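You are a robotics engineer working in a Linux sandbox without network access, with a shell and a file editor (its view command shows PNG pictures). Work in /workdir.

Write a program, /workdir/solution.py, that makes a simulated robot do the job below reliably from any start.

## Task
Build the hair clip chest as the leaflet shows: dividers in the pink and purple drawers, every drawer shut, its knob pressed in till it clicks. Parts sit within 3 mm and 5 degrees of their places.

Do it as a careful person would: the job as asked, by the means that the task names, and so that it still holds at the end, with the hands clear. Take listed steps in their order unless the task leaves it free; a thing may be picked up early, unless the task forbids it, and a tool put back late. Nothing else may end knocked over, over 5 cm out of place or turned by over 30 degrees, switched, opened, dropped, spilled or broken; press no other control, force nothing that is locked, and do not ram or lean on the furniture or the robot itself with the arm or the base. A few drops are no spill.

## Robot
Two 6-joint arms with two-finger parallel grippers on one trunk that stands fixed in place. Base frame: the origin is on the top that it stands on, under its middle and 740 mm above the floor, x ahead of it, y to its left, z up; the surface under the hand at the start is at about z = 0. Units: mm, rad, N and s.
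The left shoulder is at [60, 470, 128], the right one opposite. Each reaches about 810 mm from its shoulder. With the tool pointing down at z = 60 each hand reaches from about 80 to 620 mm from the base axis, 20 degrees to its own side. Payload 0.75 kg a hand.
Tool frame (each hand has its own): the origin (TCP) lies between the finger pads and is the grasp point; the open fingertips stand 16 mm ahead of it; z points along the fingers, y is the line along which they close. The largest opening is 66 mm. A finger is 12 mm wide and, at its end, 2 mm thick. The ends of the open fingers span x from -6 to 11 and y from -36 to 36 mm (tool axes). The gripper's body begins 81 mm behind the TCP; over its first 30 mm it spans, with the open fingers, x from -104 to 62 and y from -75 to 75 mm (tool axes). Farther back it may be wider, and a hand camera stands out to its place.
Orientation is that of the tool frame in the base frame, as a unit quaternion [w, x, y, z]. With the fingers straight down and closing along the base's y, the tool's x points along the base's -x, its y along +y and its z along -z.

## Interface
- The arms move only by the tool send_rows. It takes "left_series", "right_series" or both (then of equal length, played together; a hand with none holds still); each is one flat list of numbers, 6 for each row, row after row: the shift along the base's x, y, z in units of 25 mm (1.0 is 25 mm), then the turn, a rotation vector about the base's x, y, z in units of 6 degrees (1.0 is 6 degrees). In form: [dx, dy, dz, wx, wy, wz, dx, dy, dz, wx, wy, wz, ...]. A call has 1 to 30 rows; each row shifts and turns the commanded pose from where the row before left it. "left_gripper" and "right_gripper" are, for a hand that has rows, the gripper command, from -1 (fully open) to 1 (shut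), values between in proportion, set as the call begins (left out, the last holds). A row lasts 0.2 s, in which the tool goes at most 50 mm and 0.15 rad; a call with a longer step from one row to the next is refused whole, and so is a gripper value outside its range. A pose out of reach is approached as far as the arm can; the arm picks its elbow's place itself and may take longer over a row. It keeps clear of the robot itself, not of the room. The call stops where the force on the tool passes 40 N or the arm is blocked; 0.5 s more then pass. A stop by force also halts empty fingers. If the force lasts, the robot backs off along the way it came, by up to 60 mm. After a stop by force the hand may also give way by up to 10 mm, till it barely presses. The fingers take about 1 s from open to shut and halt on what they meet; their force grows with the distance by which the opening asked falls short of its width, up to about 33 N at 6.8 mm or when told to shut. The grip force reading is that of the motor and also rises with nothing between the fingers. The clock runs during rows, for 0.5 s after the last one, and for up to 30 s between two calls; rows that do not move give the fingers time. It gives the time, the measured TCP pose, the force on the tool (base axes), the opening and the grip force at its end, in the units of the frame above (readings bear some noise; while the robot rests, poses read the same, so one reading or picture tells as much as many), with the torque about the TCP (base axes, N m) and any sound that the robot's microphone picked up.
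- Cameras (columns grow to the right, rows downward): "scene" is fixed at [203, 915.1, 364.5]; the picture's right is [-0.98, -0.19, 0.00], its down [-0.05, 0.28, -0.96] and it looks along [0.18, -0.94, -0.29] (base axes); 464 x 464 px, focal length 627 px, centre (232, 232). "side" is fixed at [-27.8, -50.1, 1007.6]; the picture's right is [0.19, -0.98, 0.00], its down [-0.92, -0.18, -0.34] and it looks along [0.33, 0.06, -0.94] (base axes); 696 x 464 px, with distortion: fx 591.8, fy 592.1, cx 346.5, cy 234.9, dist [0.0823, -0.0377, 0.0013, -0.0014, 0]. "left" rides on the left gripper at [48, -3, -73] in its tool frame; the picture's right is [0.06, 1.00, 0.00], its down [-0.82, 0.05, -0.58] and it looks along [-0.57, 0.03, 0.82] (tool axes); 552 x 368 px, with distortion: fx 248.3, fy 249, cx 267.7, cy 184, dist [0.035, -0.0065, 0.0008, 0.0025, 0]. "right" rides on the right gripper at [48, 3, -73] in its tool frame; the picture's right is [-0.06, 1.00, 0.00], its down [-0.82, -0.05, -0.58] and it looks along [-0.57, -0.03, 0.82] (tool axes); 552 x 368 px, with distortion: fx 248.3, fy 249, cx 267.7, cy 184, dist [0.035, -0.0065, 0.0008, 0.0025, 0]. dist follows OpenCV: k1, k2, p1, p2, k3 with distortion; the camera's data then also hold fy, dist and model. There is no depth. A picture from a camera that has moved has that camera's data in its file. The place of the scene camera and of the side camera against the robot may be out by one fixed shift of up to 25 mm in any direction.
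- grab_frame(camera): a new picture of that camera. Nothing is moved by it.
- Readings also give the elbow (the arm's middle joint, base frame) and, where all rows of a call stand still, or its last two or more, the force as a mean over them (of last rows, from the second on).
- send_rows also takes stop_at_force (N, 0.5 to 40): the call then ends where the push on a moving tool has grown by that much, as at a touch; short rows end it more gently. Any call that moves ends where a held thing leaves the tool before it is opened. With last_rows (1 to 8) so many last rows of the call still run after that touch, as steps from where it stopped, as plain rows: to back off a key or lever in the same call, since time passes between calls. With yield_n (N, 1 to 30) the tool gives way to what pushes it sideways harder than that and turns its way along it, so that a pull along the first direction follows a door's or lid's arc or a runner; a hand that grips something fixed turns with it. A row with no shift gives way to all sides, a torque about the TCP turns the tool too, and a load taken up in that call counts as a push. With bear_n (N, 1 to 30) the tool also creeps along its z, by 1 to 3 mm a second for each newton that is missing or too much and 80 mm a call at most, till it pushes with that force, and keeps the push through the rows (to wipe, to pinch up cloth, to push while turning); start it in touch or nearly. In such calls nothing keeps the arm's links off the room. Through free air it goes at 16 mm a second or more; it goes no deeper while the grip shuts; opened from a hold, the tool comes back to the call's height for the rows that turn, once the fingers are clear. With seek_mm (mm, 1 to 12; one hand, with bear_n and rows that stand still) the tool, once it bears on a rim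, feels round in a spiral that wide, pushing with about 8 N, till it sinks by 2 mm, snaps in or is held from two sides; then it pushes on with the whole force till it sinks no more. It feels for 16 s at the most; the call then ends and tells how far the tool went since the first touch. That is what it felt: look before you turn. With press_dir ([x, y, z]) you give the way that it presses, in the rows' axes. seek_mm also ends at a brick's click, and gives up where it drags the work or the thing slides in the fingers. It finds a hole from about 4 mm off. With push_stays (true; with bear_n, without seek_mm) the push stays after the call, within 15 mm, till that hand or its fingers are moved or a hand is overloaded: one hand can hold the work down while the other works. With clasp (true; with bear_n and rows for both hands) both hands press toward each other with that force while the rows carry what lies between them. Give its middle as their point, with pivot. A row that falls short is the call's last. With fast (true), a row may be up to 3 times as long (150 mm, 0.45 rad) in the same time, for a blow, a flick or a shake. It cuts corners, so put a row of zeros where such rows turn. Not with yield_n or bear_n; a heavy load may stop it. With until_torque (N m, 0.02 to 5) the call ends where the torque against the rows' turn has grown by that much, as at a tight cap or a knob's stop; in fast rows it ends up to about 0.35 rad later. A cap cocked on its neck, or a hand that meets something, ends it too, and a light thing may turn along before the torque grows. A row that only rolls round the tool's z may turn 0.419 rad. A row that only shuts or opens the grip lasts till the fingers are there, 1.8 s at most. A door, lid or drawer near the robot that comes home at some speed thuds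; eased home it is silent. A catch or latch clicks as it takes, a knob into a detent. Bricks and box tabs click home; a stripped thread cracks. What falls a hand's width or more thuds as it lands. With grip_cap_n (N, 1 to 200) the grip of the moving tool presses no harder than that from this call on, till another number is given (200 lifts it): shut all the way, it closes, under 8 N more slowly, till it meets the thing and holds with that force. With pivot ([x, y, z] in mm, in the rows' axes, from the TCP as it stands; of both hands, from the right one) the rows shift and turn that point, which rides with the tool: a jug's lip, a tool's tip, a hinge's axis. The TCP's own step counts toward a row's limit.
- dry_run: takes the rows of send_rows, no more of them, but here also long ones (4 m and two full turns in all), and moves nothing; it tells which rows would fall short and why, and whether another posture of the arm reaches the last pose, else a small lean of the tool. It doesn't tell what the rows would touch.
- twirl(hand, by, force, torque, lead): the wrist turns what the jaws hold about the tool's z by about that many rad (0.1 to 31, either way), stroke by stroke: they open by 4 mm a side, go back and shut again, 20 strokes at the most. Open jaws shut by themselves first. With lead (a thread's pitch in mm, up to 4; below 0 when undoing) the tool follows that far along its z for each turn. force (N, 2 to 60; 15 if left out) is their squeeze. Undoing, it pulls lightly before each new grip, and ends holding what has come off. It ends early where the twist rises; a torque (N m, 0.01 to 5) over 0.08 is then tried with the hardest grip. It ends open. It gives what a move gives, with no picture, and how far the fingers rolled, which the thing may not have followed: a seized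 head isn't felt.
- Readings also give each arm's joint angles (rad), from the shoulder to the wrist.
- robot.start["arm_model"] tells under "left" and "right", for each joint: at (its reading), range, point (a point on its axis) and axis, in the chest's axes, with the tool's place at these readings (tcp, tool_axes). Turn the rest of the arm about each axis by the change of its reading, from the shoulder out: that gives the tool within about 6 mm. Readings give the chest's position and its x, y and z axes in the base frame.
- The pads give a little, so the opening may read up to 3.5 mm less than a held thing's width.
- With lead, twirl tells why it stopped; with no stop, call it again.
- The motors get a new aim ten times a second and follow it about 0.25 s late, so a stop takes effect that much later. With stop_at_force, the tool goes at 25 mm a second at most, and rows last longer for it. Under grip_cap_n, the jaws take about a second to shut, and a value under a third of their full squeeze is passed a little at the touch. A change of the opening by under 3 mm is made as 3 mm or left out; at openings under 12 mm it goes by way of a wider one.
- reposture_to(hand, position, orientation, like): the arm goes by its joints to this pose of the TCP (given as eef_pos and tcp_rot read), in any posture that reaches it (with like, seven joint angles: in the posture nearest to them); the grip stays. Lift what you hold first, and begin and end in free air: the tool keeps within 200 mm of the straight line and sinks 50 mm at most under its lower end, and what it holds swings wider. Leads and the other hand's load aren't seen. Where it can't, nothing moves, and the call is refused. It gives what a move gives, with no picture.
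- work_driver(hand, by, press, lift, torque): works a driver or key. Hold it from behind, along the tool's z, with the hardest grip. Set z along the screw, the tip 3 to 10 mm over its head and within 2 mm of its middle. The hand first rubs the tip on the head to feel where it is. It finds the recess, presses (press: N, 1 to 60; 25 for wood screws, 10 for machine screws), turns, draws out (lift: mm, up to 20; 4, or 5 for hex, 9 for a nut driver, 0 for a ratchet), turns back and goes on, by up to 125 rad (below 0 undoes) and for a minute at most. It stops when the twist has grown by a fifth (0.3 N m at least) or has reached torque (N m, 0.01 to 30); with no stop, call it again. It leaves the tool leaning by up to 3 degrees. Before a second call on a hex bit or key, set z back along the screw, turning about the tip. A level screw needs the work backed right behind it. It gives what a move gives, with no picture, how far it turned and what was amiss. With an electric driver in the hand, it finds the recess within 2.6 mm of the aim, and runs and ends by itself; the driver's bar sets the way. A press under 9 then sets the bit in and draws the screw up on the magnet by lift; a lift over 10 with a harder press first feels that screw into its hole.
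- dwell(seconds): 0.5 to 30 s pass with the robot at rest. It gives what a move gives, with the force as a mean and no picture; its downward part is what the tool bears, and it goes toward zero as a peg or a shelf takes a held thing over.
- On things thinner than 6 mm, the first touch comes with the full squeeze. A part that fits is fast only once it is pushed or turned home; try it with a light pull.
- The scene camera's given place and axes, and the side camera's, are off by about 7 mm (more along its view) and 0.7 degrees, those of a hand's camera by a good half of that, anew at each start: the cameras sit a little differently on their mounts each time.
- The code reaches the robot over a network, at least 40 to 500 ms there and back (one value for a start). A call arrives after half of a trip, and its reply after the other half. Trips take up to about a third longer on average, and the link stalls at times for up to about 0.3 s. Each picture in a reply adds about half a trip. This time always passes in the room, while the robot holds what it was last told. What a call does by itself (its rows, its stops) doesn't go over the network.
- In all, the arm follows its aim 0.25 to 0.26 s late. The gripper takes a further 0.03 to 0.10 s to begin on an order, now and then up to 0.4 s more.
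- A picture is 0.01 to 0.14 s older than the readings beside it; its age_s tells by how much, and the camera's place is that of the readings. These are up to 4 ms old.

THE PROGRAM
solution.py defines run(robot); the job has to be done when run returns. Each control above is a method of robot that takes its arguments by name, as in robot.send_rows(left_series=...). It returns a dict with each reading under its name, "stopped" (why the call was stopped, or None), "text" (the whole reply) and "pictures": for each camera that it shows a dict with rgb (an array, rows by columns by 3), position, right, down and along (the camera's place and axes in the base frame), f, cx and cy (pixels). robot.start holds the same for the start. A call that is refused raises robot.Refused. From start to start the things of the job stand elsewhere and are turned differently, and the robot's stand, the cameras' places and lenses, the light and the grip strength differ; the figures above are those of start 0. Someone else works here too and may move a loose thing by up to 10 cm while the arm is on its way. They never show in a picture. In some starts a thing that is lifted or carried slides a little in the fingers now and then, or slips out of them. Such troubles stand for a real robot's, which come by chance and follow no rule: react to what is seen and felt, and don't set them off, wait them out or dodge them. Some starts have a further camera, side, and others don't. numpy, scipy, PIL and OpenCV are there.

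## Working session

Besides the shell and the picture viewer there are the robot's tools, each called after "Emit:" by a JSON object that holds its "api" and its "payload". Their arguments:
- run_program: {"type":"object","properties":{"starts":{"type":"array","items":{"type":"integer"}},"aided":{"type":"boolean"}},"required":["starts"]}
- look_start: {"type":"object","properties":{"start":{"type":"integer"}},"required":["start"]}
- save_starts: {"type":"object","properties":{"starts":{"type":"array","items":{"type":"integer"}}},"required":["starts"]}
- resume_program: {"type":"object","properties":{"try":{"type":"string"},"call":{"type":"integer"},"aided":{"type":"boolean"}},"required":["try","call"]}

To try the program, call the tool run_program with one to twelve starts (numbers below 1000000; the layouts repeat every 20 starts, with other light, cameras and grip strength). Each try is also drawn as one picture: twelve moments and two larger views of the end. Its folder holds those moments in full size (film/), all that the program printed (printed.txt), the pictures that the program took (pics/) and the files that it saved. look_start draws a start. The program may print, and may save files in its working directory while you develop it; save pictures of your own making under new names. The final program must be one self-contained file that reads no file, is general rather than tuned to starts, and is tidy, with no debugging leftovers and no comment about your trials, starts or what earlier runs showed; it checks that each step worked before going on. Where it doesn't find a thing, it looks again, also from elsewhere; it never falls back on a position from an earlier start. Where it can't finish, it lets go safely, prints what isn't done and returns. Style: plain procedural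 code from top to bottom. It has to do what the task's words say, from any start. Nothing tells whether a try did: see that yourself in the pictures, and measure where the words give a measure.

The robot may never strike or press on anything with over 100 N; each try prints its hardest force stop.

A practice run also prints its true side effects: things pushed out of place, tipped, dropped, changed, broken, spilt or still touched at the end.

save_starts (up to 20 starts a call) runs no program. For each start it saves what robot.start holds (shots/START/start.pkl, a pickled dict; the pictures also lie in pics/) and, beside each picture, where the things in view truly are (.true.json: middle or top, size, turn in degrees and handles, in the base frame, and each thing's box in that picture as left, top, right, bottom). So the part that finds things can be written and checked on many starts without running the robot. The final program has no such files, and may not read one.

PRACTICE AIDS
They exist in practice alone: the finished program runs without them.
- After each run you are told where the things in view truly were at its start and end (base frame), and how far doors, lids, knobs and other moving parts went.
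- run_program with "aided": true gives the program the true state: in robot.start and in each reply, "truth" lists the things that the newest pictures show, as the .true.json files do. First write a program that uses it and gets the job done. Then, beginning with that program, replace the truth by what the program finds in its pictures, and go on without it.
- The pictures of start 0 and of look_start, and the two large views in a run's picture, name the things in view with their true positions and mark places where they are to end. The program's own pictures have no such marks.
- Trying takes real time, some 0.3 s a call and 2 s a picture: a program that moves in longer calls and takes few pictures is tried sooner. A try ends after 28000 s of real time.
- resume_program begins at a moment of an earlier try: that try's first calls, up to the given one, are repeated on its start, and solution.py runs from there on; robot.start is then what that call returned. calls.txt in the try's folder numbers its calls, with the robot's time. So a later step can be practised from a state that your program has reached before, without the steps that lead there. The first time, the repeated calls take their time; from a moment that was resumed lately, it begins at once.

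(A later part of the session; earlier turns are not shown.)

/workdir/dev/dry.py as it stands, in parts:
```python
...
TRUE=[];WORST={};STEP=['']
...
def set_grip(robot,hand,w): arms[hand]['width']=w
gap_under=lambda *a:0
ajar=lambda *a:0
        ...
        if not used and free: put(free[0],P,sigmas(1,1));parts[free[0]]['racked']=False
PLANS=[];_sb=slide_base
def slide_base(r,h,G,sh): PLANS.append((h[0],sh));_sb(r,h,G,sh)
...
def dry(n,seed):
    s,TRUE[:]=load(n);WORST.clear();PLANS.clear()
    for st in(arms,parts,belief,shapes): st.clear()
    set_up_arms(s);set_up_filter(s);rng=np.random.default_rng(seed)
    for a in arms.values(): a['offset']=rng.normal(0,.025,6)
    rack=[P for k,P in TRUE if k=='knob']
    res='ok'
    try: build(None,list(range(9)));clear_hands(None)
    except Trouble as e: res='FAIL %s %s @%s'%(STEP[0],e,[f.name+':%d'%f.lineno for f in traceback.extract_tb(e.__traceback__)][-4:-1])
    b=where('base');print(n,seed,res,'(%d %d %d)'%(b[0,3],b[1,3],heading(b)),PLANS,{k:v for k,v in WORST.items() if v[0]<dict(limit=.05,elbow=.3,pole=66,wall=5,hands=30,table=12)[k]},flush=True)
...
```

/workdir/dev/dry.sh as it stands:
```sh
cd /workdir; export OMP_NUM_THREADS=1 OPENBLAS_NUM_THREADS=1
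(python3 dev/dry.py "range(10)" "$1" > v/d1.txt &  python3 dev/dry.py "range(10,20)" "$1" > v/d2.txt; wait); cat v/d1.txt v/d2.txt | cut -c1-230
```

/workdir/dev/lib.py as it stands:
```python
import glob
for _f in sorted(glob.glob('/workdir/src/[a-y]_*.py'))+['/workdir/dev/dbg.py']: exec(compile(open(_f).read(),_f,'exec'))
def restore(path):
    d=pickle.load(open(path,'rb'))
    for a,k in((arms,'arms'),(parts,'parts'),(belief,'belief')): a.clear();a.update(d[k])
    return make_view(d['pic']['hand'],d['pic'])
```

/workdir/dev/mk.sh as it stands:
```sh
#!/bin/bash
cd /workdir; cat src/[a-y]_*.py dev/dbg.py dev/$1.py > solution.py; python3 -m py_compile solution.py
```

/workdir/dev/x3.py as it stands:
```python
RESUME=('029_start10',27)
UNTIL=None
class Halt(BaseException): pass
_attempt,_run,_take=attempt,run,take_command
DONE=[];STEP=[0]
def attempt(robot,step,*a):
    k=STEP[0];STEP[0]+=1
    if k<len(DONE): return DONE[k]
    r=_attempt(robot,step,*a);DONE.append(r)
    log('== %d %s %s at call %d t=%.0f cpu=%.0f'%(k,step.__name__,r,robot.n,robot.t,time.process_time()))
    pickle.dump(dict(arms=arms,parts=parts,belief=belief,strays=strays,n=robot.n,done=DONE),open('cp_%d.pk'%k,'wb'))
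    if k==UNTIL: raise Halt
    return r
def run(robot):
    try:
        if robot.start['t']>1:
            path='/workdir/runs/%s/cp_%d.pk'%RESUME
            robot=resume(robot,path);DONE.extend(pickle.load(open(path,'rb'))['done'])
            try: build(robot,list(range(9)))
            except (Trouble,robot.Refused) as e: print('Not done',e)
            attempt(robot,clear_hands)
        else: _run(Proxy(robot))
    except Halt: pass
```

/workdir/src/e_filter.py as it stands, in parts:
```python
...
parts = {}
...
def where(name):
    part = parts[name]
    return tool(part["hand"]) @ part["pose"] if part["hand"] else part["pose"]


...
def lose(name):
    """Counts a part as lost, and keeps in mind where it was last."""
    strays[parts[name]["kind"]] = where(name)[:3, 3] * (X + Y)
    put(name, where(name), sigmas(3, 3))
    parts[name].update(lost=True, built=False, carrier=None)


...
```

```bash
cd /workdir && cat dev/ed.py && python3 - <<'E'
s=open('dev/dry.py').read()
s=s.replace("gap_under=lambda","wipe=lambda *a:None\npin_depth=lambda *a:3\ngap_under=lambda")
s=s.replace("for st in(arms,parts,belief,shapes): st.clear()","for st in(arms,parts,belief,shapes,strays): st.clear()")
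open('dev/dry.py','w').write(s)
E
time bash dev/dry.sh "[0]"
```

```text
def sub(path,old,new):
    s=open(path).read()
    assert s.count(old)==1,(path,old,s.count(old))
    open(path,'w').write(s.replace(old,new))
def block(path,start,end,new):
    s=open(path).read();i=s.index(start);j=s.index(end,i+1) if end else len(s)
    open(path,'w').write(s[:i]+new+s[j:])
A,B,C,D,E,F,G=['/workdir/src/'+n+'.py' for n in 'a_geo b_arm c_model d_vis e_filter f_hands g_steps'.split()]
0 0 FAIL place_base[] the base does not follow @['dry:66', 'build:420', 'attempt:58'] (416 26 11) [('r', 1), ('r', 1), ('r', 1)] {}
1 1 FAIL place_base[] the base does not follow @['dry:66', 'build:420', 'attempt:58'] (383 27 -76) [('l', 1), ('l', 1), ('l', 1)] {}
2 2 FAIL place_base[] the base does not follow @['dry:66', 'build:420', 'attempt:58'] (370 22 -113) [('l', 1), ('l', 1), ('l', 1)] {}
3 3 FAIL place_base[] the base does not follow @['dry:66', 'build:420', 'attempt:58'] (403 19 -83) [('l', 1), ('l', 1), ('l', 1)] {}
4 4 FAIL place_base[] the base does not follow @['dry:66', 'build:420', 'attempt:58'] (401 36 -166) [('l', 1), ('l', 1), ('l', 1)] {}
5 5 FAIL place_base[] the base does not follow @['dry:66', 'build:420', 'attempt:58'] (362 29 -142) [('l', 1), ('l', 1), ('l', 1)] {}
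6 6 FAIL place_base[] the base does not follow @['dry:66', 'build:420', 'attempt:58'] (395 9 -95) [('l', 1), ('l', 1), ('l', 1)] {}
7 7 FAIL place_base[] the base does not follow @['dry:66', 'build:420', 'attempt:58'] (382 32 -167) [('l', 1), ('l', 1), ('l', 1)] {}
8 8 FAIL place_base[] the base does not follow @['dry:66', 'build:420', 'attempt:58'] (419 45 -6) [('l', 1), ('l', 1), ('l', 1)] {}
9 9 FAIL place_base[] the base does not follow @['dry:66', 'build:420', 'attempt:58'] (368 22 36) [('l', 1), ('l', 1), ('l', 1)] {}
10 10 FAIL place_base[] the base does not follow @['dry:66', 'build:420', 'attempt:58'] (390 -69 -167) [('r', 1), ('r', 1), ('r', 1)] {}
11 11 FAIL place_base[] the base does not follow @['dry:66', 'build:420', 'attempt:58'] (338 28 -96) [('l', 1), ('l', 1), ('l', 1)] {}
12 12 FAIL place_base[] the base does not follow @['dry:66', 'build:420', 'attempt:58'] (410 35 -172) [('l', 1), ('l', 1), ('l', 1)] {}
13 13 FAIL place_base[] the base does not follow @['dry:66', 'build:420', 'attempt:58'] (372 16 148) [('l', 1), ('l', 1), ('l', 1)] {}
14 14 FAIL place_base[] the base does not follow @['dry:66', 'build:420', 'attempt:58'] (371 3 179) [('l', 1), ('l', 1), ('l', 1)] {}
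15 15 FAIL place_base[] the base does not follow @['dry:66', 'build:420', 'attempt:58'] (375 14 -23) [('l', 1), ('l', 1), ('l', 1)] {}
16 16 FAIL place_base[] the base does not follow @['dry:66', 'build:420', 'attempt:58'] (407 51 -2) [('l', 1), ('l', 1), ('l', 1)] {}
17 17 FAIL place_base[] the base does not follow @['dry:66', 'build:420', 'attempt:58'] (402 -74 -100) [('r', 1), ('r', 1), ('r', 1)] {}
18 18 FAIL place_base[] the base does not follow @['dry:66', 'build:420', 'attempt:58'] (360 8 -154) [('l', 1), ('l', 1), ('l', 1)] {}
19 19 FAIL place_base[] the base does not follow @['dry:66', 'build:420', 'attempt:58'] (398 28 -96) [('l', 1), ('l', 1), ('l', 1)] {}
real	1m12.636s
user	2m22.135s
sys	0m0.861s
```

```bash
cd /workdir && python3 - <<'E'
s=open('dev/dry.py').read()
s=s.replace("PLANS=[];","_lose=lose\ndef lose(name):\n    if name=='base':\n        TRUE[:]=[(k,where('base') if k=='base' else P) for k,P in TRUE];parts['base'].pop('origin',None)\n    _lose(name)\nPLANS=[];")
open('dev/dry.py','w').write(s)
E
time bash dev/dry.sh "[0]"
```

```text
0 0 ok (346 0 -90) [('r', 1)] {'hands': (18.62, "put_knob['pink 2', 'tier 2']"), 'table': (3.55, "put_knob['purple 2', 'base']")}
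1 1 ok (346 2 -89) [('l', 1)] {'hands': (18.62, "put_knob['pink 2', 'tier 2']"), 'table': (3.55, "put_knob['purple 2', 'base']")}
2 2 ok (346 0 -90) [('l', 1)] {'hands': (18.62, "put_knob['pink 2', 'tier 2']"), 'table': (3.55, "put_knob['purple 2', 'base']")}
3 3 ok (346 2 -90) [('l', 1)] {'hands': (18.62, "put_knob['pink 2', 'tier 2']"), 'table': (3.55, "put_knob['purple 2', 'base']")}
4 4 ok (346 0 -90) [('l', 1)] {'wall': (0.3, "put_drawer['pink', 'tier 2', -1]"), 'hands': (18.62, "put_knob['pink 2', 'tier 2']"), 'table': (3.55, "put_knob['purple 2', 'base']")}
5 5 ok (346 0 -89) [('l', 1)] {'hands': (18.62, "put_knob['pink 2', 'tier 2']"), 'table': (3.55, "put_knob['purple 2', 'base']")}
6 6 ok (346 0 -89) [('l', 1)] {'hands': (18.62, "put_knob['pink 2', 'tier 2']"), 'table': (3.55, "put_knob['purple 2', 'base']")}
7 7 ok (346 0 -89) [('l', 1)] {'hands': (18.62, "put_knob['pink 2', 'tier 2']"), 'table': (3.55, "put_knob['purple 2', 'base']")}
8 8 ok (346 0 -89) [('l', 1)] {'hands': (18.62, "put_knob['pink 2', 'tier 2']"), 'table': (3.55, "put_knob['purple 2', 'base']")}
9 9 ok (346 0 -90) [('l', 1)] {'wall': (-4.65, "put_drawer['pink', 'tier 2', -1]"), 'hands': (18.62, "put_knob['pink 2', 'tier 2']"), 'table': (3.55, "put_knob['purple 2', 'base']")}
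10 10 ok (329 -72 -110) [('r', 1)] {'hands': (18.62, "put_knob['pink 2', 'tier 2']"), 'table': (3.55, "put_knob['purple 2', 'base']")}
11 11 ok (346 0 -90) [('l', 1)] {'wall': (-14.58, "put_drawer['pink', 'tier 2', -1]"), 'hands': (18.62, "put_knob['pink 2', 'tier 2']"), 'table': (3.55, "put_knob['purple 2', 'base']")}
12 12 ok (346 0 -90) [('l', 1)] {'hands': (18.62, "put_knob['pink 2', 'tier 2']"), 'table': (3.55, "put_knob['purple 2', 'base']")}
13 13 ok (346 0 -90) [('l', 1)] {'wall': (3.61, "put_drawer['pink', 'tier 2', -1]"), 'hands': (18.62, "put_knob['pink 2', 'tier 2']"), 'table': (3.55, "put_knob['purple 2', 'base']")}
14 14 ok (340 -23 -96) [('l', 1)] {'hands': (18.62, "put_knob['pink 2', 'tier 2']"), 'table': (3.55, "put_knob['purple 2', 'base']")}
15 15 ok (346 0 -90) [('l', 1)] {'hands': (18.62, "put_knob['pink 2', 'tier 2']"), 'table': (3.55, "put_knob['purple 2', 'base']")}
16 16 ok (346 0 -90) [('l', 1)] {'hands': (18.62, "put_knob['pink 2', 'tier 2']"), 'table': (3.55, "put_knob['purple 2', 'base']")}
17 17 ok (329 -72 -110) [('r', 1)] {'hands': (18.62, "put_knob['pink 2', 'tier 2']"), 'table': (3.55, "put_knob['purple 2', 'base']")}
18 18 ok (346 0 -90) [('l', 1)] {'wall': (-1.55, "put_drawer['pink', 'tier 2', -1]"), 'hands': (18.62, "put_knob['pink 2', 'tier 2']"), 'table': (3.55, "put_knob['purple 2', 'base']")}
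19 19 ok (346 0 -90) [('l', 1)] {'hands': (18.62, "put_knob['pink 2', 'tier 2']"), 'table': (3.55, "put_knob['purple 2', 'base']")}
real	1m58.377s
user	3m53.303s
sys	0m1.076s
```

```bash
cd /workdir && grep "^== 27\|^== 19 \|^== 18 " runs/037_start49/out.txt runs/037_start40/out.txt; sed -i "1s/.*/RESUME=('037_start49',27)/" dev/x3.py && dev/mk.sh x3
```

```text
runs/037_start49/out.txt:== 18 put_drawer pink 1 at call 320 t=636 cpu=37
runs/037_start49/out.txt:== 19 shut_drawer None at call 327 t=650 cpu=38
runs/037_start49/out.txt:== 27 check_on None at call 462 t=898 cpu=46
runs/037_start40/out.txt:== 18 put_drawer pink 1 at call 336 t=609 cpu=39
runs/037_start40/out.txt:== 19 shut_drawer None at call 343 t=623 cpu=40
```

Emit:
{"api": "resume_program", "payload": {"try": "037_start49", "call": 462}}

```text
start 49: the program ran to its end; ended at 1352 s after 232 calls; force stops 0; side effects: none; picture: runs/039_start49/film.png
truly, at the start (base frame, mm): clip chest base middle [368.0, 22.0, 32.0], turned 36.0 degrees; chest tier middle [305.0, 405.0, 27.0], turned -1.0 degrees; chest tier middle [439.0, 385.0, 27.0], turned -90.0 degrees; chest top middle [454.0, 228.0, 22.0], turned -90.0 degrees; purple chest drawer middle [422.0, -247.0, 21.0], turned -85.0 degrees; white drawer divider middle [366.0, 283.0, 19.0], turned 0.0 degrees; purple chest drawer middle [295.0, -171.0, 21.0], turned -85.0 degrees; white drawer divider middle [366.0, 248.0, 19.0], turned 0.0 degrees; green chest drawer middle [309.0, -343.0, 21.0], turned -85.0 degrees; green chest drawer middle [414.0, -161.0, 21.0], turned -85.0 degrees; pink chest drawer middle [302.0, -257.0, 21.0], turned -85.0 degrees; white drawer divider middle [366.0, 213.0, 19.0], turned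 0.0 degrees; pink chest drawer middle [429.0, -332.0, 21.0], turned -85.0 degrees; white drawer divider middle [366.0, 178.0, 19.0], turned 0.0 degrees; drawer knob middle [321.0, 314.0, 12.0], turned 32.0 degrees; drawer knob middle [289.0, 320.0, 12.0], turned 68.0 degrees
truly, at the end (base frame, mm): clip chest base middle [339.0, -4.0, 32.0], turned -91.0 degrees; chest tier middle [339.0, -4.0, 80.0], turned -91.0 degrees; chest tier middle [340.0, -4.0, 119.0], turned -91.0 degrees; chest top middle [340.0, -4.0, 153.0], turned 89.0 degrees; purple chest drawer middle [336.0, -36.0, 39.0], turned -91.0 degrees; white drawer divider middle [340.0, -36.0, 118.0], turned 89.0 degrees; purple chest drawer middle [337.0, 28.0, 39.0], turned -91.0 degrees; white drawer divider middle [340.0, 28.0, 118.0], turned 89.0 degrees; green chest drawer middle [337.0, -36.0, 78.0], turned -91.0 degrees; green chest drawer middle [337.0, 28.0, 78.0], turned -91.0 degrees; pink chest drawer middle [338.0, 28.0, 117.0], turned -91.0 degrees; white drawer divider middle [339.0, -36.0, 40.0], turned 89.0 degrees; pink chest drawer middle [337.0, -35.0, 117.0], turned -91.0 degrees; white drawer divider middle [341.0, 28.0, 40.0], turned -91.0 degrees; drawer knob middle [285.0, -35.0, 117.0], turned 89.0 degrees; drawer knob middle [286.0, 28.0, 117.0], turned 89.0 degrees
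```

```bash
cd /workdir && cat runs/039_start49/printed.txt | head -30; grep -v "fr [di]\|settle" runs/039_start49/out.txt | cut -c1-170 | head -220
```

```text
    [465 r] top s0 q0.91 n95 chi4 [-0.93 -1.43  0.32 -0.18  0.19  0.01]
  held [ 8.8   0.92  1.15  0.01  0.01 -0.02] [-1.7, 1.1, 22.4]
    [472 l] knob 1 s0 q0.91 n9 chi4 [ 1.64  1.29  1.93 -0.03 -0.03 -0.67]
    [472 l] knob 2 s0 q0.96 n4 chi1 [-0.07 -0.54  0.94 -0.01 -0.   10.67]
    [472 l] knob 3 s0 q0.92 n8 chi1 [  0.63   0.05   0.56  -0.     0.   -16.96]
    [472 l] knob 6 s0 q0.92 n10 chi3 [ 1.29  0.11 -0.39 -2.81  0.02 -0.  ]
    [472 l] knob 4 s-1 q0.93 n9 chi2 [ 0.38 -0.38 -0.15  0.   -0.01 -0.13]
    [474 l] knob 4 s0 q0.92 n11 chi3 [ 0.02  1.79  0.8   0.13 -0.11 20.48]
    [477 l] knob 4 s0 q0.92 n13 chi1 [  0.27  -0.47  -0.14   0.    -0.03 -16.4 ]
  pick miss knob 4 [ 0.2   0.    0.24  0.04 -0.08  0.04]
    [486 l] base s0 q0.83 n41 chi9 [-1.98  0.51 -1.6   0.24  0.45  0.29]
    [486 l] purple 2 s0 q0.87 n22 chi13 [ 0.55 -0.3   0.6  -0.02  0.11 -0.01]
    [486 l] purple 2 s3 q0.87 n22 chi14 [ 0.5  -0.35  0.62 -0.05  0.12  0.04]
    [486 l] knob 4 s0 q0.92 n14 chi1 [ 1.    0.18 -0.21  0.3  -1.25  0.08]
    [488 l] base s0 q0.84 n38 chi4 [-0.27  0.55  0.47  0.29  0.21 -0.16]
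    [488 l] purple 2 s0 q0.86 n21 chi12 [ 0.39 -0.48  0.16  0.25 -0.11  0.03]
    [488 l] purple 2 s3 q0.86 n21 chi12 [ 0.27 -0.59  0.24  0.17 -0.09  0.14]
    [488 l] knob 4 s0 q0.58 n8 chi1 [-0.15 -0.13 -0.05  0.31  0.31  0.09]
  before [ 0.17 -0.81  2.12] [-0.01 -0.07 -0.43] [0. 0. 0.]
  wipe [-0.09  0.7   0.26] (0, 0)
  wipe [ 0.72 -2.   -0.55] (-4, 0)
  wipe [-4.81  0.31 -3.84] (0, 0)
  sunk [-4.89  0.41 -4.77]
  push 4 0.0
  push 8 -0.07534299339252472
  TEXT 500 heard: snap
  pushed 12 True
    [504 l] base s0 q0.80 n39 chi10 [-0.77 -0.08  0.68  0.29 -0.19  0.34]
    [504 l] knob 4 s0 q0.79 n13 chi1 [ 0.01  0.3   0.75 -0.46  0.02 -0.  ]
  end [ 31.56 -43.66  38.16] 0.3956235888430797
== 28 put_knob None at call 505 t=988 cpu=4
    [509 l] knob 1 s0 q0.95 n10 chi2 [ 0.89  0.34  0.44  0.02 -0.03 14.98]
    [509 l] knob 2 s0 q0.89 n9 chi2 [-0.04 -0.05 -0.06 -0.01 -0.01 -9.25]
    [509 l] knob 5 s0 q0.90 n10 chi3 [ 1.79  0.2  -0.31 -2.82  0.03 -0.02]
    [509 l] knob 6 s0 q0.93 n12 chi1 [-0.26  0.23  0.23 -0.02  0.01 -0.01]
    [509 l] knob 3 s-1 q0.90 n9 chi1 [-0.35 -0.2  -0.15 -0.   -0.    0.41]
    [512 l] knob 3 s0 q0.87 n10 chi2 [  0.12   0.24   0.26   0.05  -0.01 -22.18]
    [515 l] knob 3 s0 q0.90 n13 chi1 [ 0.19  0.05  0.42  0.03 -0.01  1.46]
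  pick miss knob 3 [-0.25 -0.27  0.51  0.12 -0.37  0.07]
    [523 l] base s0 q0.81 n54 chi8 [-2.06  0.52 -1.41  0.23  0.3   0.31]
    [523 l] purple 1 s0 q0.90 n23 chi6 [ 0.33 -0.28  0.22  0.06  0.08  0.05]
    [523 l] purple 1 s3 q0.89 n23 chi6 [ 0.28 -0.34  0.26  0.03  0.09  0.09]
    [523 l] knob 3 s0 q0.89 n13 chi1 [ 0.5   0.19 -0.1   0.71 -0.95  0.2 ]
    [525 l] base s0 q0.78 n51 chi0 [-0.03  0.11 -0.06 -0.05  0.09 -0.05]
    [525 l] purple 1 s0 q0.87 n21 chi5 [ 0.17 -0.4   0.08  0.08 -0.02 -0.07]
    [525 l] purple 1 s3 q0.86 n20 chi5 [ 0.07 -0.5   0.1  -0.    0.01  0.01]
    [525 l] knob 3 s0 q0.67 n10 chi2 [-0.26  0.06 -0.06  0.59  0.43  0.2 ]
  before [ 0.7  -0.7   3.05] [ 0.23 -0.2  -0.58] [0. 0. 0.]
  wipe [-1.15 -0.38 -3.31] (0, 0)
  sunk [-1.35 -0.27 -3.48]
  push 4 0.0
  push 8 0.10552520605845468
  TEXT 535 heard: snap
  pushed 12 True
    [539 l] base s0 q0.87 n45 chi3 [-0.68  0.03 -0.36  0.03  0.02  0.09]
    [539 l] knob 3 s0 q0.80 n14 chi1 [-0.   -0.01  0.7  -0.57 -0.24 -0.02]
  end [-31.56 -43.64  37.95] 0.3638602781381337
== 29 put_knob None at call 540 t=1057 cpu=6
    [544 l] knob 2 s0 q0.93 n9 chi2 [  0.05  -0.74  -0.07  -0.03  -0.01 -17.3 ]
    [544 l] knob 5 s0 q0.88 n10 chi1 [-0.1   0.    0.1  -0.68  0.01 -0.01]
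    [544 l] knob 6 s0 q0.86 n11 chi1 [-0.14  0.1   0.25 -0.04  0.02 -0.  ]
    [544 l] knob 1 s-1 q0.90 n9 chi2 [-0.21 -0.54 -0.17 -0.01 -0.    0.27]
    [547 l] knob 1 s0 q0.92 n11 chi1 [0.08 0.58 0.69 0.07 0.01 6.18]
    [550 l] knob 1 s0 q0.92 n14 chi1 [ 0.12 -0.15  0.07  0.02 -0.03 -7.36]
  pick miss knob 1 [-0.45 -0.41  0.56 -0.13 -0.25 -0.01]
    [561 l] tier 1 s0 q0.93 n78 chi3 [-0.9   1.   -0.66  0.07  0.17  0.14]
    [561 l] green 1 s0 q0.86 n19 chi11 [ 0.37  0.59 -0.42  0.01  0.3   0.33]
    [561 l] green 1 s3 q0.87 n20 chi11 [ 0.45  0.67 -0.45  0.05  0.29  0.27]
    [561 l] knob 1 s0 q0.79 n12 chi1 [ 0.44  0.33 -0.21  0.65 -0.93  0.18]
    [563 l] tier 1 s0 q0.90 n69 chi1 [-0.08  0.04 -0.07  0.17  0.07 -0.02]
    [563 l] green 1 s0 q0.88 n21 chi3 [ 0.19  0.15 -0.01  0.03  0.27  0.14]
    [563 l] green 1 s3 q0.87 n21 chi4 [0.23 0.18 0.03 0.05 0.28 0.1 ]
    [563 l] knob 1 s0 q0.79 n12 chi1 [ 0.02  0.02 -0.1   0.56 -0.61  0.17]
  before [-0.18 -0.08  2.22] [0.11 0.18 0.1 ] [0. 0. 0.]
  wipe [-0.74  0.28 -3.57] (0, 0)
  TEXT 568 heard: snap
  sunk [-1.65  0.71 -4.7 ]
  pushed 4 True
    [572 l] tier 1 s0 q0.90 n71 chi3 [-0.52  0.04  0.56  0.12  0.18  0.2 ]
    [572 l] knob 1 s0 q0.94 n16 chi1 [-0.11  0.43  0.58 -0.35 -0.33 -0.01]
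  end [ 31.86 -43.36  19.95] 0.15106412894385812
== 30 put_knob None at call 573 t=1122 cpu=9
    [577 l] knob 5 s0 q0.78 n8 chi2 [-0.53  0.92 -0.06 -0.27  0.03 -0.12]
    [577 l] knob 6 s0 q0.66 n8 chi1 [-0.12  0.09 -0.08  0.06 -0.   -0.01]
    [577 l] knob 2 s-1 q0.92 n9 chi1 [-0.04 -0.   -0.16 -0.01 -0.    0.55]
    [580 l] knob 2 s0 q0.87 n11 chi1 [  0.3   -0.34   0.77   0.03  -0.03 -21.05]
    [583 l] knob 2 s0 q0.84 n12 chi1 [ 0.08  0.23  0.36  0.03  0.01 -5.7 ]
  pick miss knob 2 [ 0.27  0.32 -0.5  -0.14 -0.41 -0.05]
    [592 l] tier 1 s0 q0.88 n82 chi4 [-1.11  0.54 -1.4  -0.08  0.07  0.14]
    [592 l] green 2 s0 q0.86 n13 chi8 [ 0.28  0.12 -0.04  0.08  0.34  0.26]
    [592 l] green 2 s3 q0.86 n13 chi8 [ 0.28  0.24 -0.11  0.13  0.33  0.27]
    [592 l] knob 2 s0 q0.74 n11 chi0 [-0.07  0.37 -0.07  0.68  0.19  0.17]
    [594 l] tier 1 s0 q0.80 n73 chi1 [-0.01  0.13 -0.08  0.12 -0.23 -0.04]
    [594 l] green 2 s0 q0.81 n12 chi5 [0.08 0.08 0.06 0.07 0.37 0.14]
    [594 l] green 2 s3 q0.81 n12 chi5 [0.08 0.1  0.05 0.09 0.37 0.14]
    [594 l] knob 2 s0 q0.80 n12 chi1 [ 0.01  0.03 -0.04 -0.37 -0.28 -0.09]
  before [0.1  0.25 3.2 ] [-0.13 -0.4  -0.82] [0. 0. 0.]
  wipe [0.7  2.23 0.51] (0, 0)
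  wipe [-0.76 -1.17 -0.36] (-4, 0)
  wipe [-2.76 -0.55 -2.44] (0, 0)
  sunk [-3.32 -0.58 -3.12]
  push 4 0.0
  push 8 0.049970600389810764
  push 12 0.17841706230026816
  push 16 0.23358098020391396
  TEXT 608 heard: snap
  pushed 20 True
    [612 l] tier 1 s0 q0.78 n44 chi172 [-2.17  1.78  0.03  0.13 -0.39 -1.33]
    [612 l] tier 1 s3 q0.76 n35 chi248 [-0.97  3.21 -0.37  0.04  0.43 -2.52]
    [612 l] tier 1 s9 q0.78 n33 chi428 [-0.17  4.02 -0.15  0.03  0.62 -3.15]
    moved tier 1 1
    [612 l] knob 2 s0 q0.89 n16 chi1 [ 0.01 -0.1   0.95 -0.02 -0.48 -0.01]
  end [-30.95 -43.93  20.17] 0.579905799179528
== 31 put_knob None at call 613 t=1196 cpu=12
    [617 l] knob 6 s0 q0.82 n11 chi2 [-0.45  0.78  0.01  0.14  0.   -0.1 ]
    [617 l] knob 5 s-1 q0.75 n9 chi1 [-0.27  1.08 -4.09  8.84 -0.01 -0.  ]
    [620 l] knob 5 s0 q0.94 n15 chi4 [ 1.58 -1.72  0.34 -2.89 -0.08 -0.13]
    [623 l] knob 5 s0 q0.83 n18 chi1 [-0.15  0.11  0.28 -0.25 -0.03  0.02]
  pick miss knob 5 [-3.64 -2.99  2.78  0.81 -0.41 -0.29]
    [634 l] tier 2 s0 q0.95 n59 chi5 [0.77 1.01 0.23 0.18 0.18 0.23]
    [634 l] pink 2 s0 q0.84 n20 chi2 [ 0.02 -0.04 -0.06  0.17  0.19  0.16]
    [634 l] pink 2 s3 q0.84 n20 chi2 [ 0.   -0.06 -0.07  0.16  0.19  0.18]
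    [634 l] knob 5 s0 q0.81 n12 chi2 [-0.    0.4   0.78  0.56  1.75  0.42]
    [636 l] tier 2 s0 q0.86 n69 chi10 [ 0.7   0.34 -0.26 -0.03  0.34  0.02]
    [636 l] pink 2 s0 q0.86 n14 chi4 [ 0.04 -0.07 -0.21  0.11 -0.01  0.01]
    [636 l] pink 2 s3 q0.82 n20 chi12 [ 0.46  0.14 -0.45  0.09  0.    0.28]
    [636 l] knob 5 s0 q0.59 n9 chi1 [-0.14  0.08 -0.14  0.15  0.81  0.05]
  before [-0.14  0.55  3.24] [ 0.19 -0.04 -0.17] [0. 0. 0.]
  wipe [ 1.66  0.22 -3.32] (0, 0)
  sunk [ 0.94  0.37 -4.27]
  push 4 0.0
  push 8 -0.04027882270176748
  TEXT 646 heard: snap
  pushed 12 True
    [650 l] tier 2 s0 q0.88 n61 chi2 [-0.19  0.28 -0.16  0.26  0.01 -0.15]
    [650 l] knob 5 s0 q0.73 n13 chi1 [ 0.01  0.23  0.4  -0.11  0.36 -0.06]
  end [ 31.27 -43.32  20.29] 0.21849844932313545
== 32 put_knob None at call 651 t=1266 cpu=14
    [655 l] knob 6 s-1 q0.86 n10 chi2 [-0.54  0.04 -3.19  4.31  0.01 -0.  ]
    [657 l] knob 6 s0 q0.90 n15 chi2 [-0.49  0.01 -0.32 -1.21 -0.03  0.01]
    [660 l] knob 6 s0 q0.81 n17 chi2 [ 1.28  0.31 -0.7  -0.37 -0.   -0.01]
  pick miss knob 6 [-1.32 -1.    1.89  0.6   0.4  -0.06]
    [671 l] tier 2 s0 q0.87 n79 chi4 [ 0.18  0.17 -1.31  0.08  0.13  0.05]
    [671 l] pink 1 s0 q0.92 n23 chi10 [ 0.46 -0.15  0.1   0.03  0.12  0.18]
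    [671 l] pink 1 s3 q0.92 n23 chi10 [ 0.43 -0.17  0.09  0.    0.13  0.2 ]
    [671 l] knob 6 s0 q0.71 n11 chi16 [-0.62  0.26 -3.86  0.75  1.73  0.28]
    [673 l] tier 2 s0 q0.85 n67 chi1 [-0.25  0.17  0.22  0.15  0.12  0.02]
    [673 l] pink 1 s0 q0.95 n20 chi4 [ 0.3  -0.18  0.    0.04 -0.02  0.09]
    [673 l] pink 1 s3 q0.95 n20 chi4 [ 0.27 -0.2   0.01  0.02 -0.01  0.11]
    [673 l] knob 6 s0 q0.63 n10 chi1 [-0.3   0.04  0.18 -0.57 -0.49 -0.08]
  before [0.02 0.09 2.69] [-0.16 -0.33 -0.19] [0. 0. 0.]
  wipe [ 2.83 -0.91 -0.09] (0, 0)
  wipe [ 0.61 -0.3   0.39] (-4, 0)
  wipe [-2.39  0.17 -0.73] (0, 0)
  wipe [-0.57 -0.73 -3.9 ] (4, 0)
  TEXT 684 heard: snap
  sunk [-2.02  0.11 -5.03]
  pushed 4 True
    [688 l] tier 2 s0 q0.86 n53 chi7 [-0.32  0.02 -0.15  0.15  0.17 -0.3 ]
    [688 l] knob 6 s0 q0.68 n12 chi0 [ 0.04  0.02  0.45 -0.11  0.05 -0.04]
  end [-31.74 -43.41  19.99] 0.25451255316835386
== 33 put_knob None at call 689 t=1334 cpu=16
== 34 clear_hands None at call 694 t=1352 cpu=16
```

View /workdir/runs/039_start49/film.png

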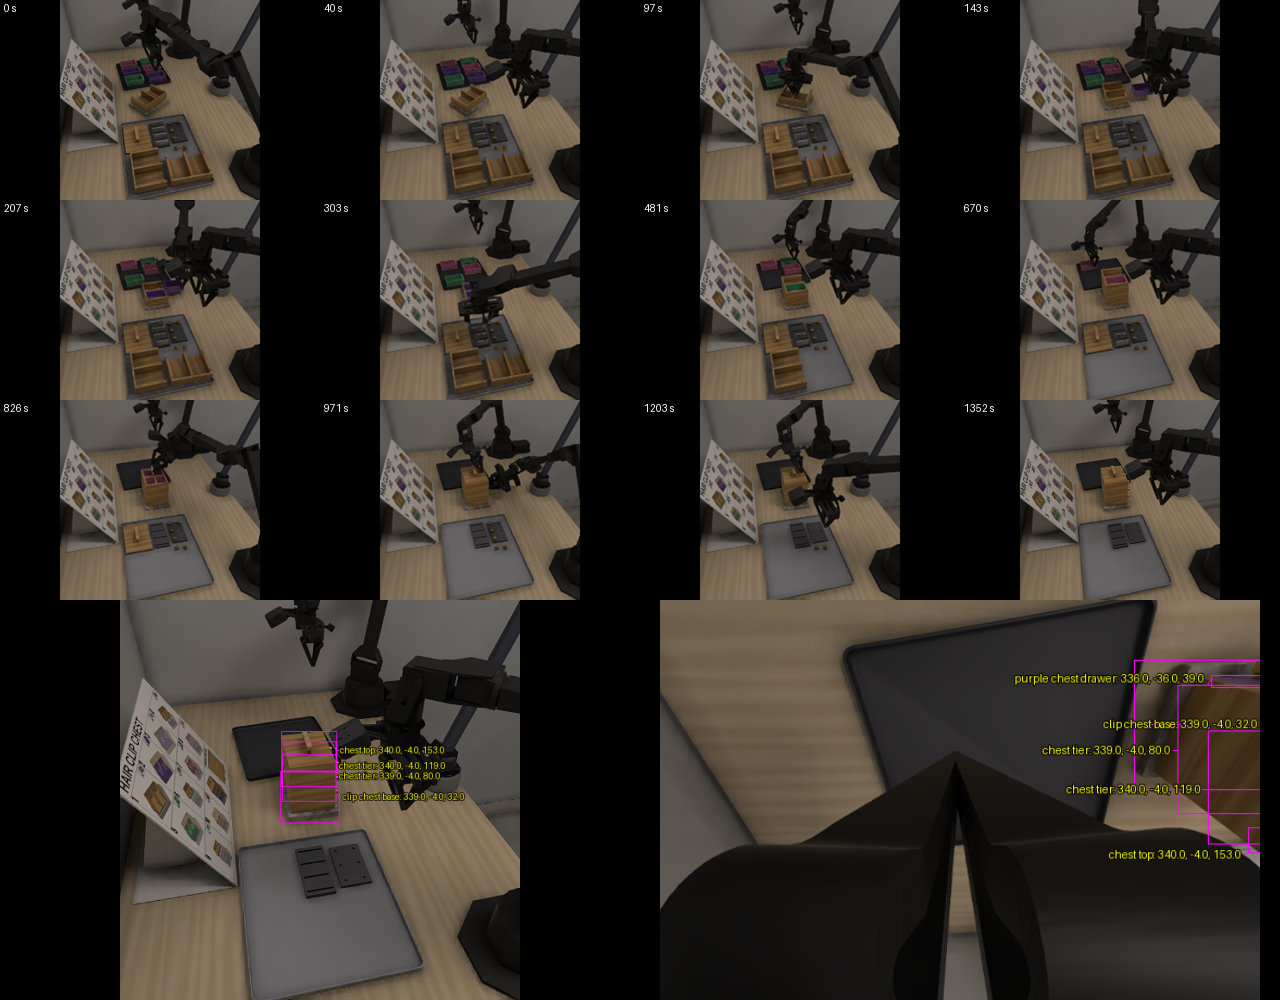

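```bash
cd /workdir && sed -i "1s/.*/RESUME=('037_start40',19)/;2s/.*/UNTIL=21/" dev/x3.py && dev/mk.sh x3
```

```text
(no output)
```

Emit:
{"api": "resume_program", "payload": {"try": "037_start40", "call": 343}}

```text
start 40: the program ran to its end; ended at 738 s after 58 calls; force stops 0; side effects: none; picture: runs/040_start40/film.png
truly, at the start (base frame, mm): clip chest base middle [416.0, 27.0, 32.0], turned 11.0 degrees; chest tier middle [307.0, 385.0, 27.0], turned -90.0 degrees; chest tier middle [439.0, 385.0, 27.0], turned -90.0 degrees; chest top middle [454.0, 228.0, 22.0], turned -90.0 degrees; purple chest drawer middle [428.0, -230.0, 21.0], turned -90.0 degrees; white drawer divider middle [366.0, 283.0, 19.0], turned 0.0 degrees; purple chest drawer middle [308.0, -144.0, 21.0], turned -90.0 degrees; white drawer divider middle [366.0, 248.0, 19.0], turned 0.0 degrees; green chest drawer middle [308.0, -316.0, 21.0], turned -90.0 degrees; green chest drawer middle [428.0, -144.0, 21.0], turned -90.0 degrees; pink chest drawer middle [308.0, -230.0, 21.0], turned -90.0 degrees; white drawer divider middle [366.0, 213.0, 19.0], turned 0.0 degrees; pink chest drawer middle [428.0, -316.0, 21.0], turned -90.0 degrees; white drawer divider middle [366.0, 178.0, 19.0], turned 0.0 degrees; drawer knob middle [275.0, 270.0, 16.0], turned 90.0 degrees; drawer knob middle [275.0, 230.0, 16.0], turned 90.0 degrees
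truly, at the end (base frame, mm): clip chest base middle [347.0, -2.0, 32.0], turned -90.0 degrees; chest tier middle [347.0, -2.0, 80.0], turned -90.0 degrees; chest tier middle [347.0, -2.0, 119.0], turned -90.0 degrees; chest top middle [454.0, 228.0, 22.0], turned -90.0 degrees; purple chest drawer middle [345.0, -33.0, 39.0], turned -90.0 degrees; white drawer divider middle [366.0, 283.0, 19.0], turned 0.0 degrees; purple chest drawer middle [345.0, 30.0, 39.0], turned -90.0 degrees; white drawer divider middle [366.0, 248.0, 19.0], turned 0.0 degrees; green chest drawer middle [345.0, -34.0, 78.0], turned -90.0 degrees; green chest drawer middle [344.0, 30.0, 78.0], turned -90.0 degrees; pink chest drawer middle [346.0, -33.0, 117.0], turned -90.0 degrees; white drawer divider middle [348.0, -33.0, 40.0], turned -90.0 degrees; pink chest drawer middle [345.0, 30.0, 117.0], turned -90.0 degrees; white drawer divider middle [348.0, 29.0, 40.0], turned 90.0 degrees; drawer knob middle [275.0, 270.0, 16.0], turned 90.0 degrees; drawer knob middle [275.0, 230.0, 16.0], turned 90.0 degrees
```

```bash
cd /workdir && grep -v "fr [di]\|settle" runs/040_start40/out.txt | cut -c1-170 | head -80
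```

```text
    [349 l] top s0 q0.96 n68 chi0 [ 0.38 -0.21 -0.06 -0.15  0.06  0.04]
    [351 l] pink 2 s-1 q0.89 n93 chi5 [ 1.22  0.94 -1.95 -0.04 -0.51  0.19]
    [354 r] pink 2 s-1 q0.94 n145 chi0 [-0.06  0.07 -0.18  0.08  0.02  0.01]
    [356 r] pink 2 s0 q0.88 n179 chi7 [-1.19  0.03 -0.24  0.41  0.48 -0.22]
    [359 r] pink 2 s0 q0.83 n166 chi1 [ 0.03  0.28  0.13  0.12  0.05 -0.12]
  pick miss pink 2 [-0.58 -0.02  0.45 -0.12 -0.18  0.05]
    [370 r] pink 2 s-1 q0.94 n95 chi3 [ 0.02  1.28 -4.11  0.22 -0.01  0.01]
    [372 r] pink 2 s-1 q0.90 n140 chi2 [ 0.12  1.11 -3.94  0.02 -0.03 -0.  ]
    [374 r] pink 2 s0 q0.85 n166 chi1 [-0.23  0.01 -0.43  0.09  0.09 -0.06]
    [376 r] pink 2 s0 q0.83 n194 chi1 [ 0.05  0.06  0.22 -0.13 -0.11 -0.08]
  pick miss pink 2 [ 0.08 -0.3   0.29  0.46  0.16 -0.06]
    [384 r] pink 2 s0 q0.85 n187 chi0 [ 0.62  0.3   0.25 -0.08 -0.5  -0.5 ]
    [384 r] tier 2 s0 q0.82 n47 chi8 [ 0.19  1.33 -0.16  0.13  0.33 -0.01]
    [386 r] tier 2 s0 q0.85 n52 chi9 [-0.34 -0.04  0.57  0.27  0.46  0.26]
    [386 r] pink 2 s0 q0.84 n186 chi0 [ 0.01 -0.05  0.01 -0.05  0.05  0.04]
  before [ 0.02 -2.74 -0.17] [-0.2   0.06  0.15] [0. 0. 0.]
  pressed [-0.41  4.64 -1.63]
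  slid [-0.7  -1.76  1.5 ] [ 0.08  0.33 -0.01]
== 20 put_drawer pink 2 at call 394 t=722 cpu=8
    [395 r] tier 2 s0 q0.85 n146 chi6 [-0.65 -1.06  0.37 -0.18 -0.02 -0.05]
    [395 r] pink 2 s0 q0.82 n197 chi5 [ 0.06  0.86 -0.73  0.5  -0.19  0.14]
    [395 r] pink 2 s3 q0.82 n197 chi5 [ 0.06  0.86 -0.73  0.5  -0.19  0.14]
  home [-0.04 -0.59  0.3  -0.    0.   -0.  ]
    [401 r] tier 2 s0 q0.78 n124 chi9 [ 0.53  1.21 -0.46  0.15  0.07  0.15]
    [401 r] pink 2 s0 q0.88 n127 chi4 [-0.41  0.72 -0.58  0.32  0.02  0.13]
    [401 r] pink 2 s3 q0.88 n126 chi4 [-0.41  0.72 -0.58  0.32  0.02  0.13]
  end [-0.37  0.52 -0.3 ] [ 0.2  -0.01  0.11]
== 21 shut_drawer None at call 401 t=738 cpu=9
```

```bash
cd /workdir && sed -i "2s/.*/UNTIL=None/" dev/x3.py && dev/mk.sh x3 && rm -rf src_041 && cp -r src src_041
```

```text
(no output)
```

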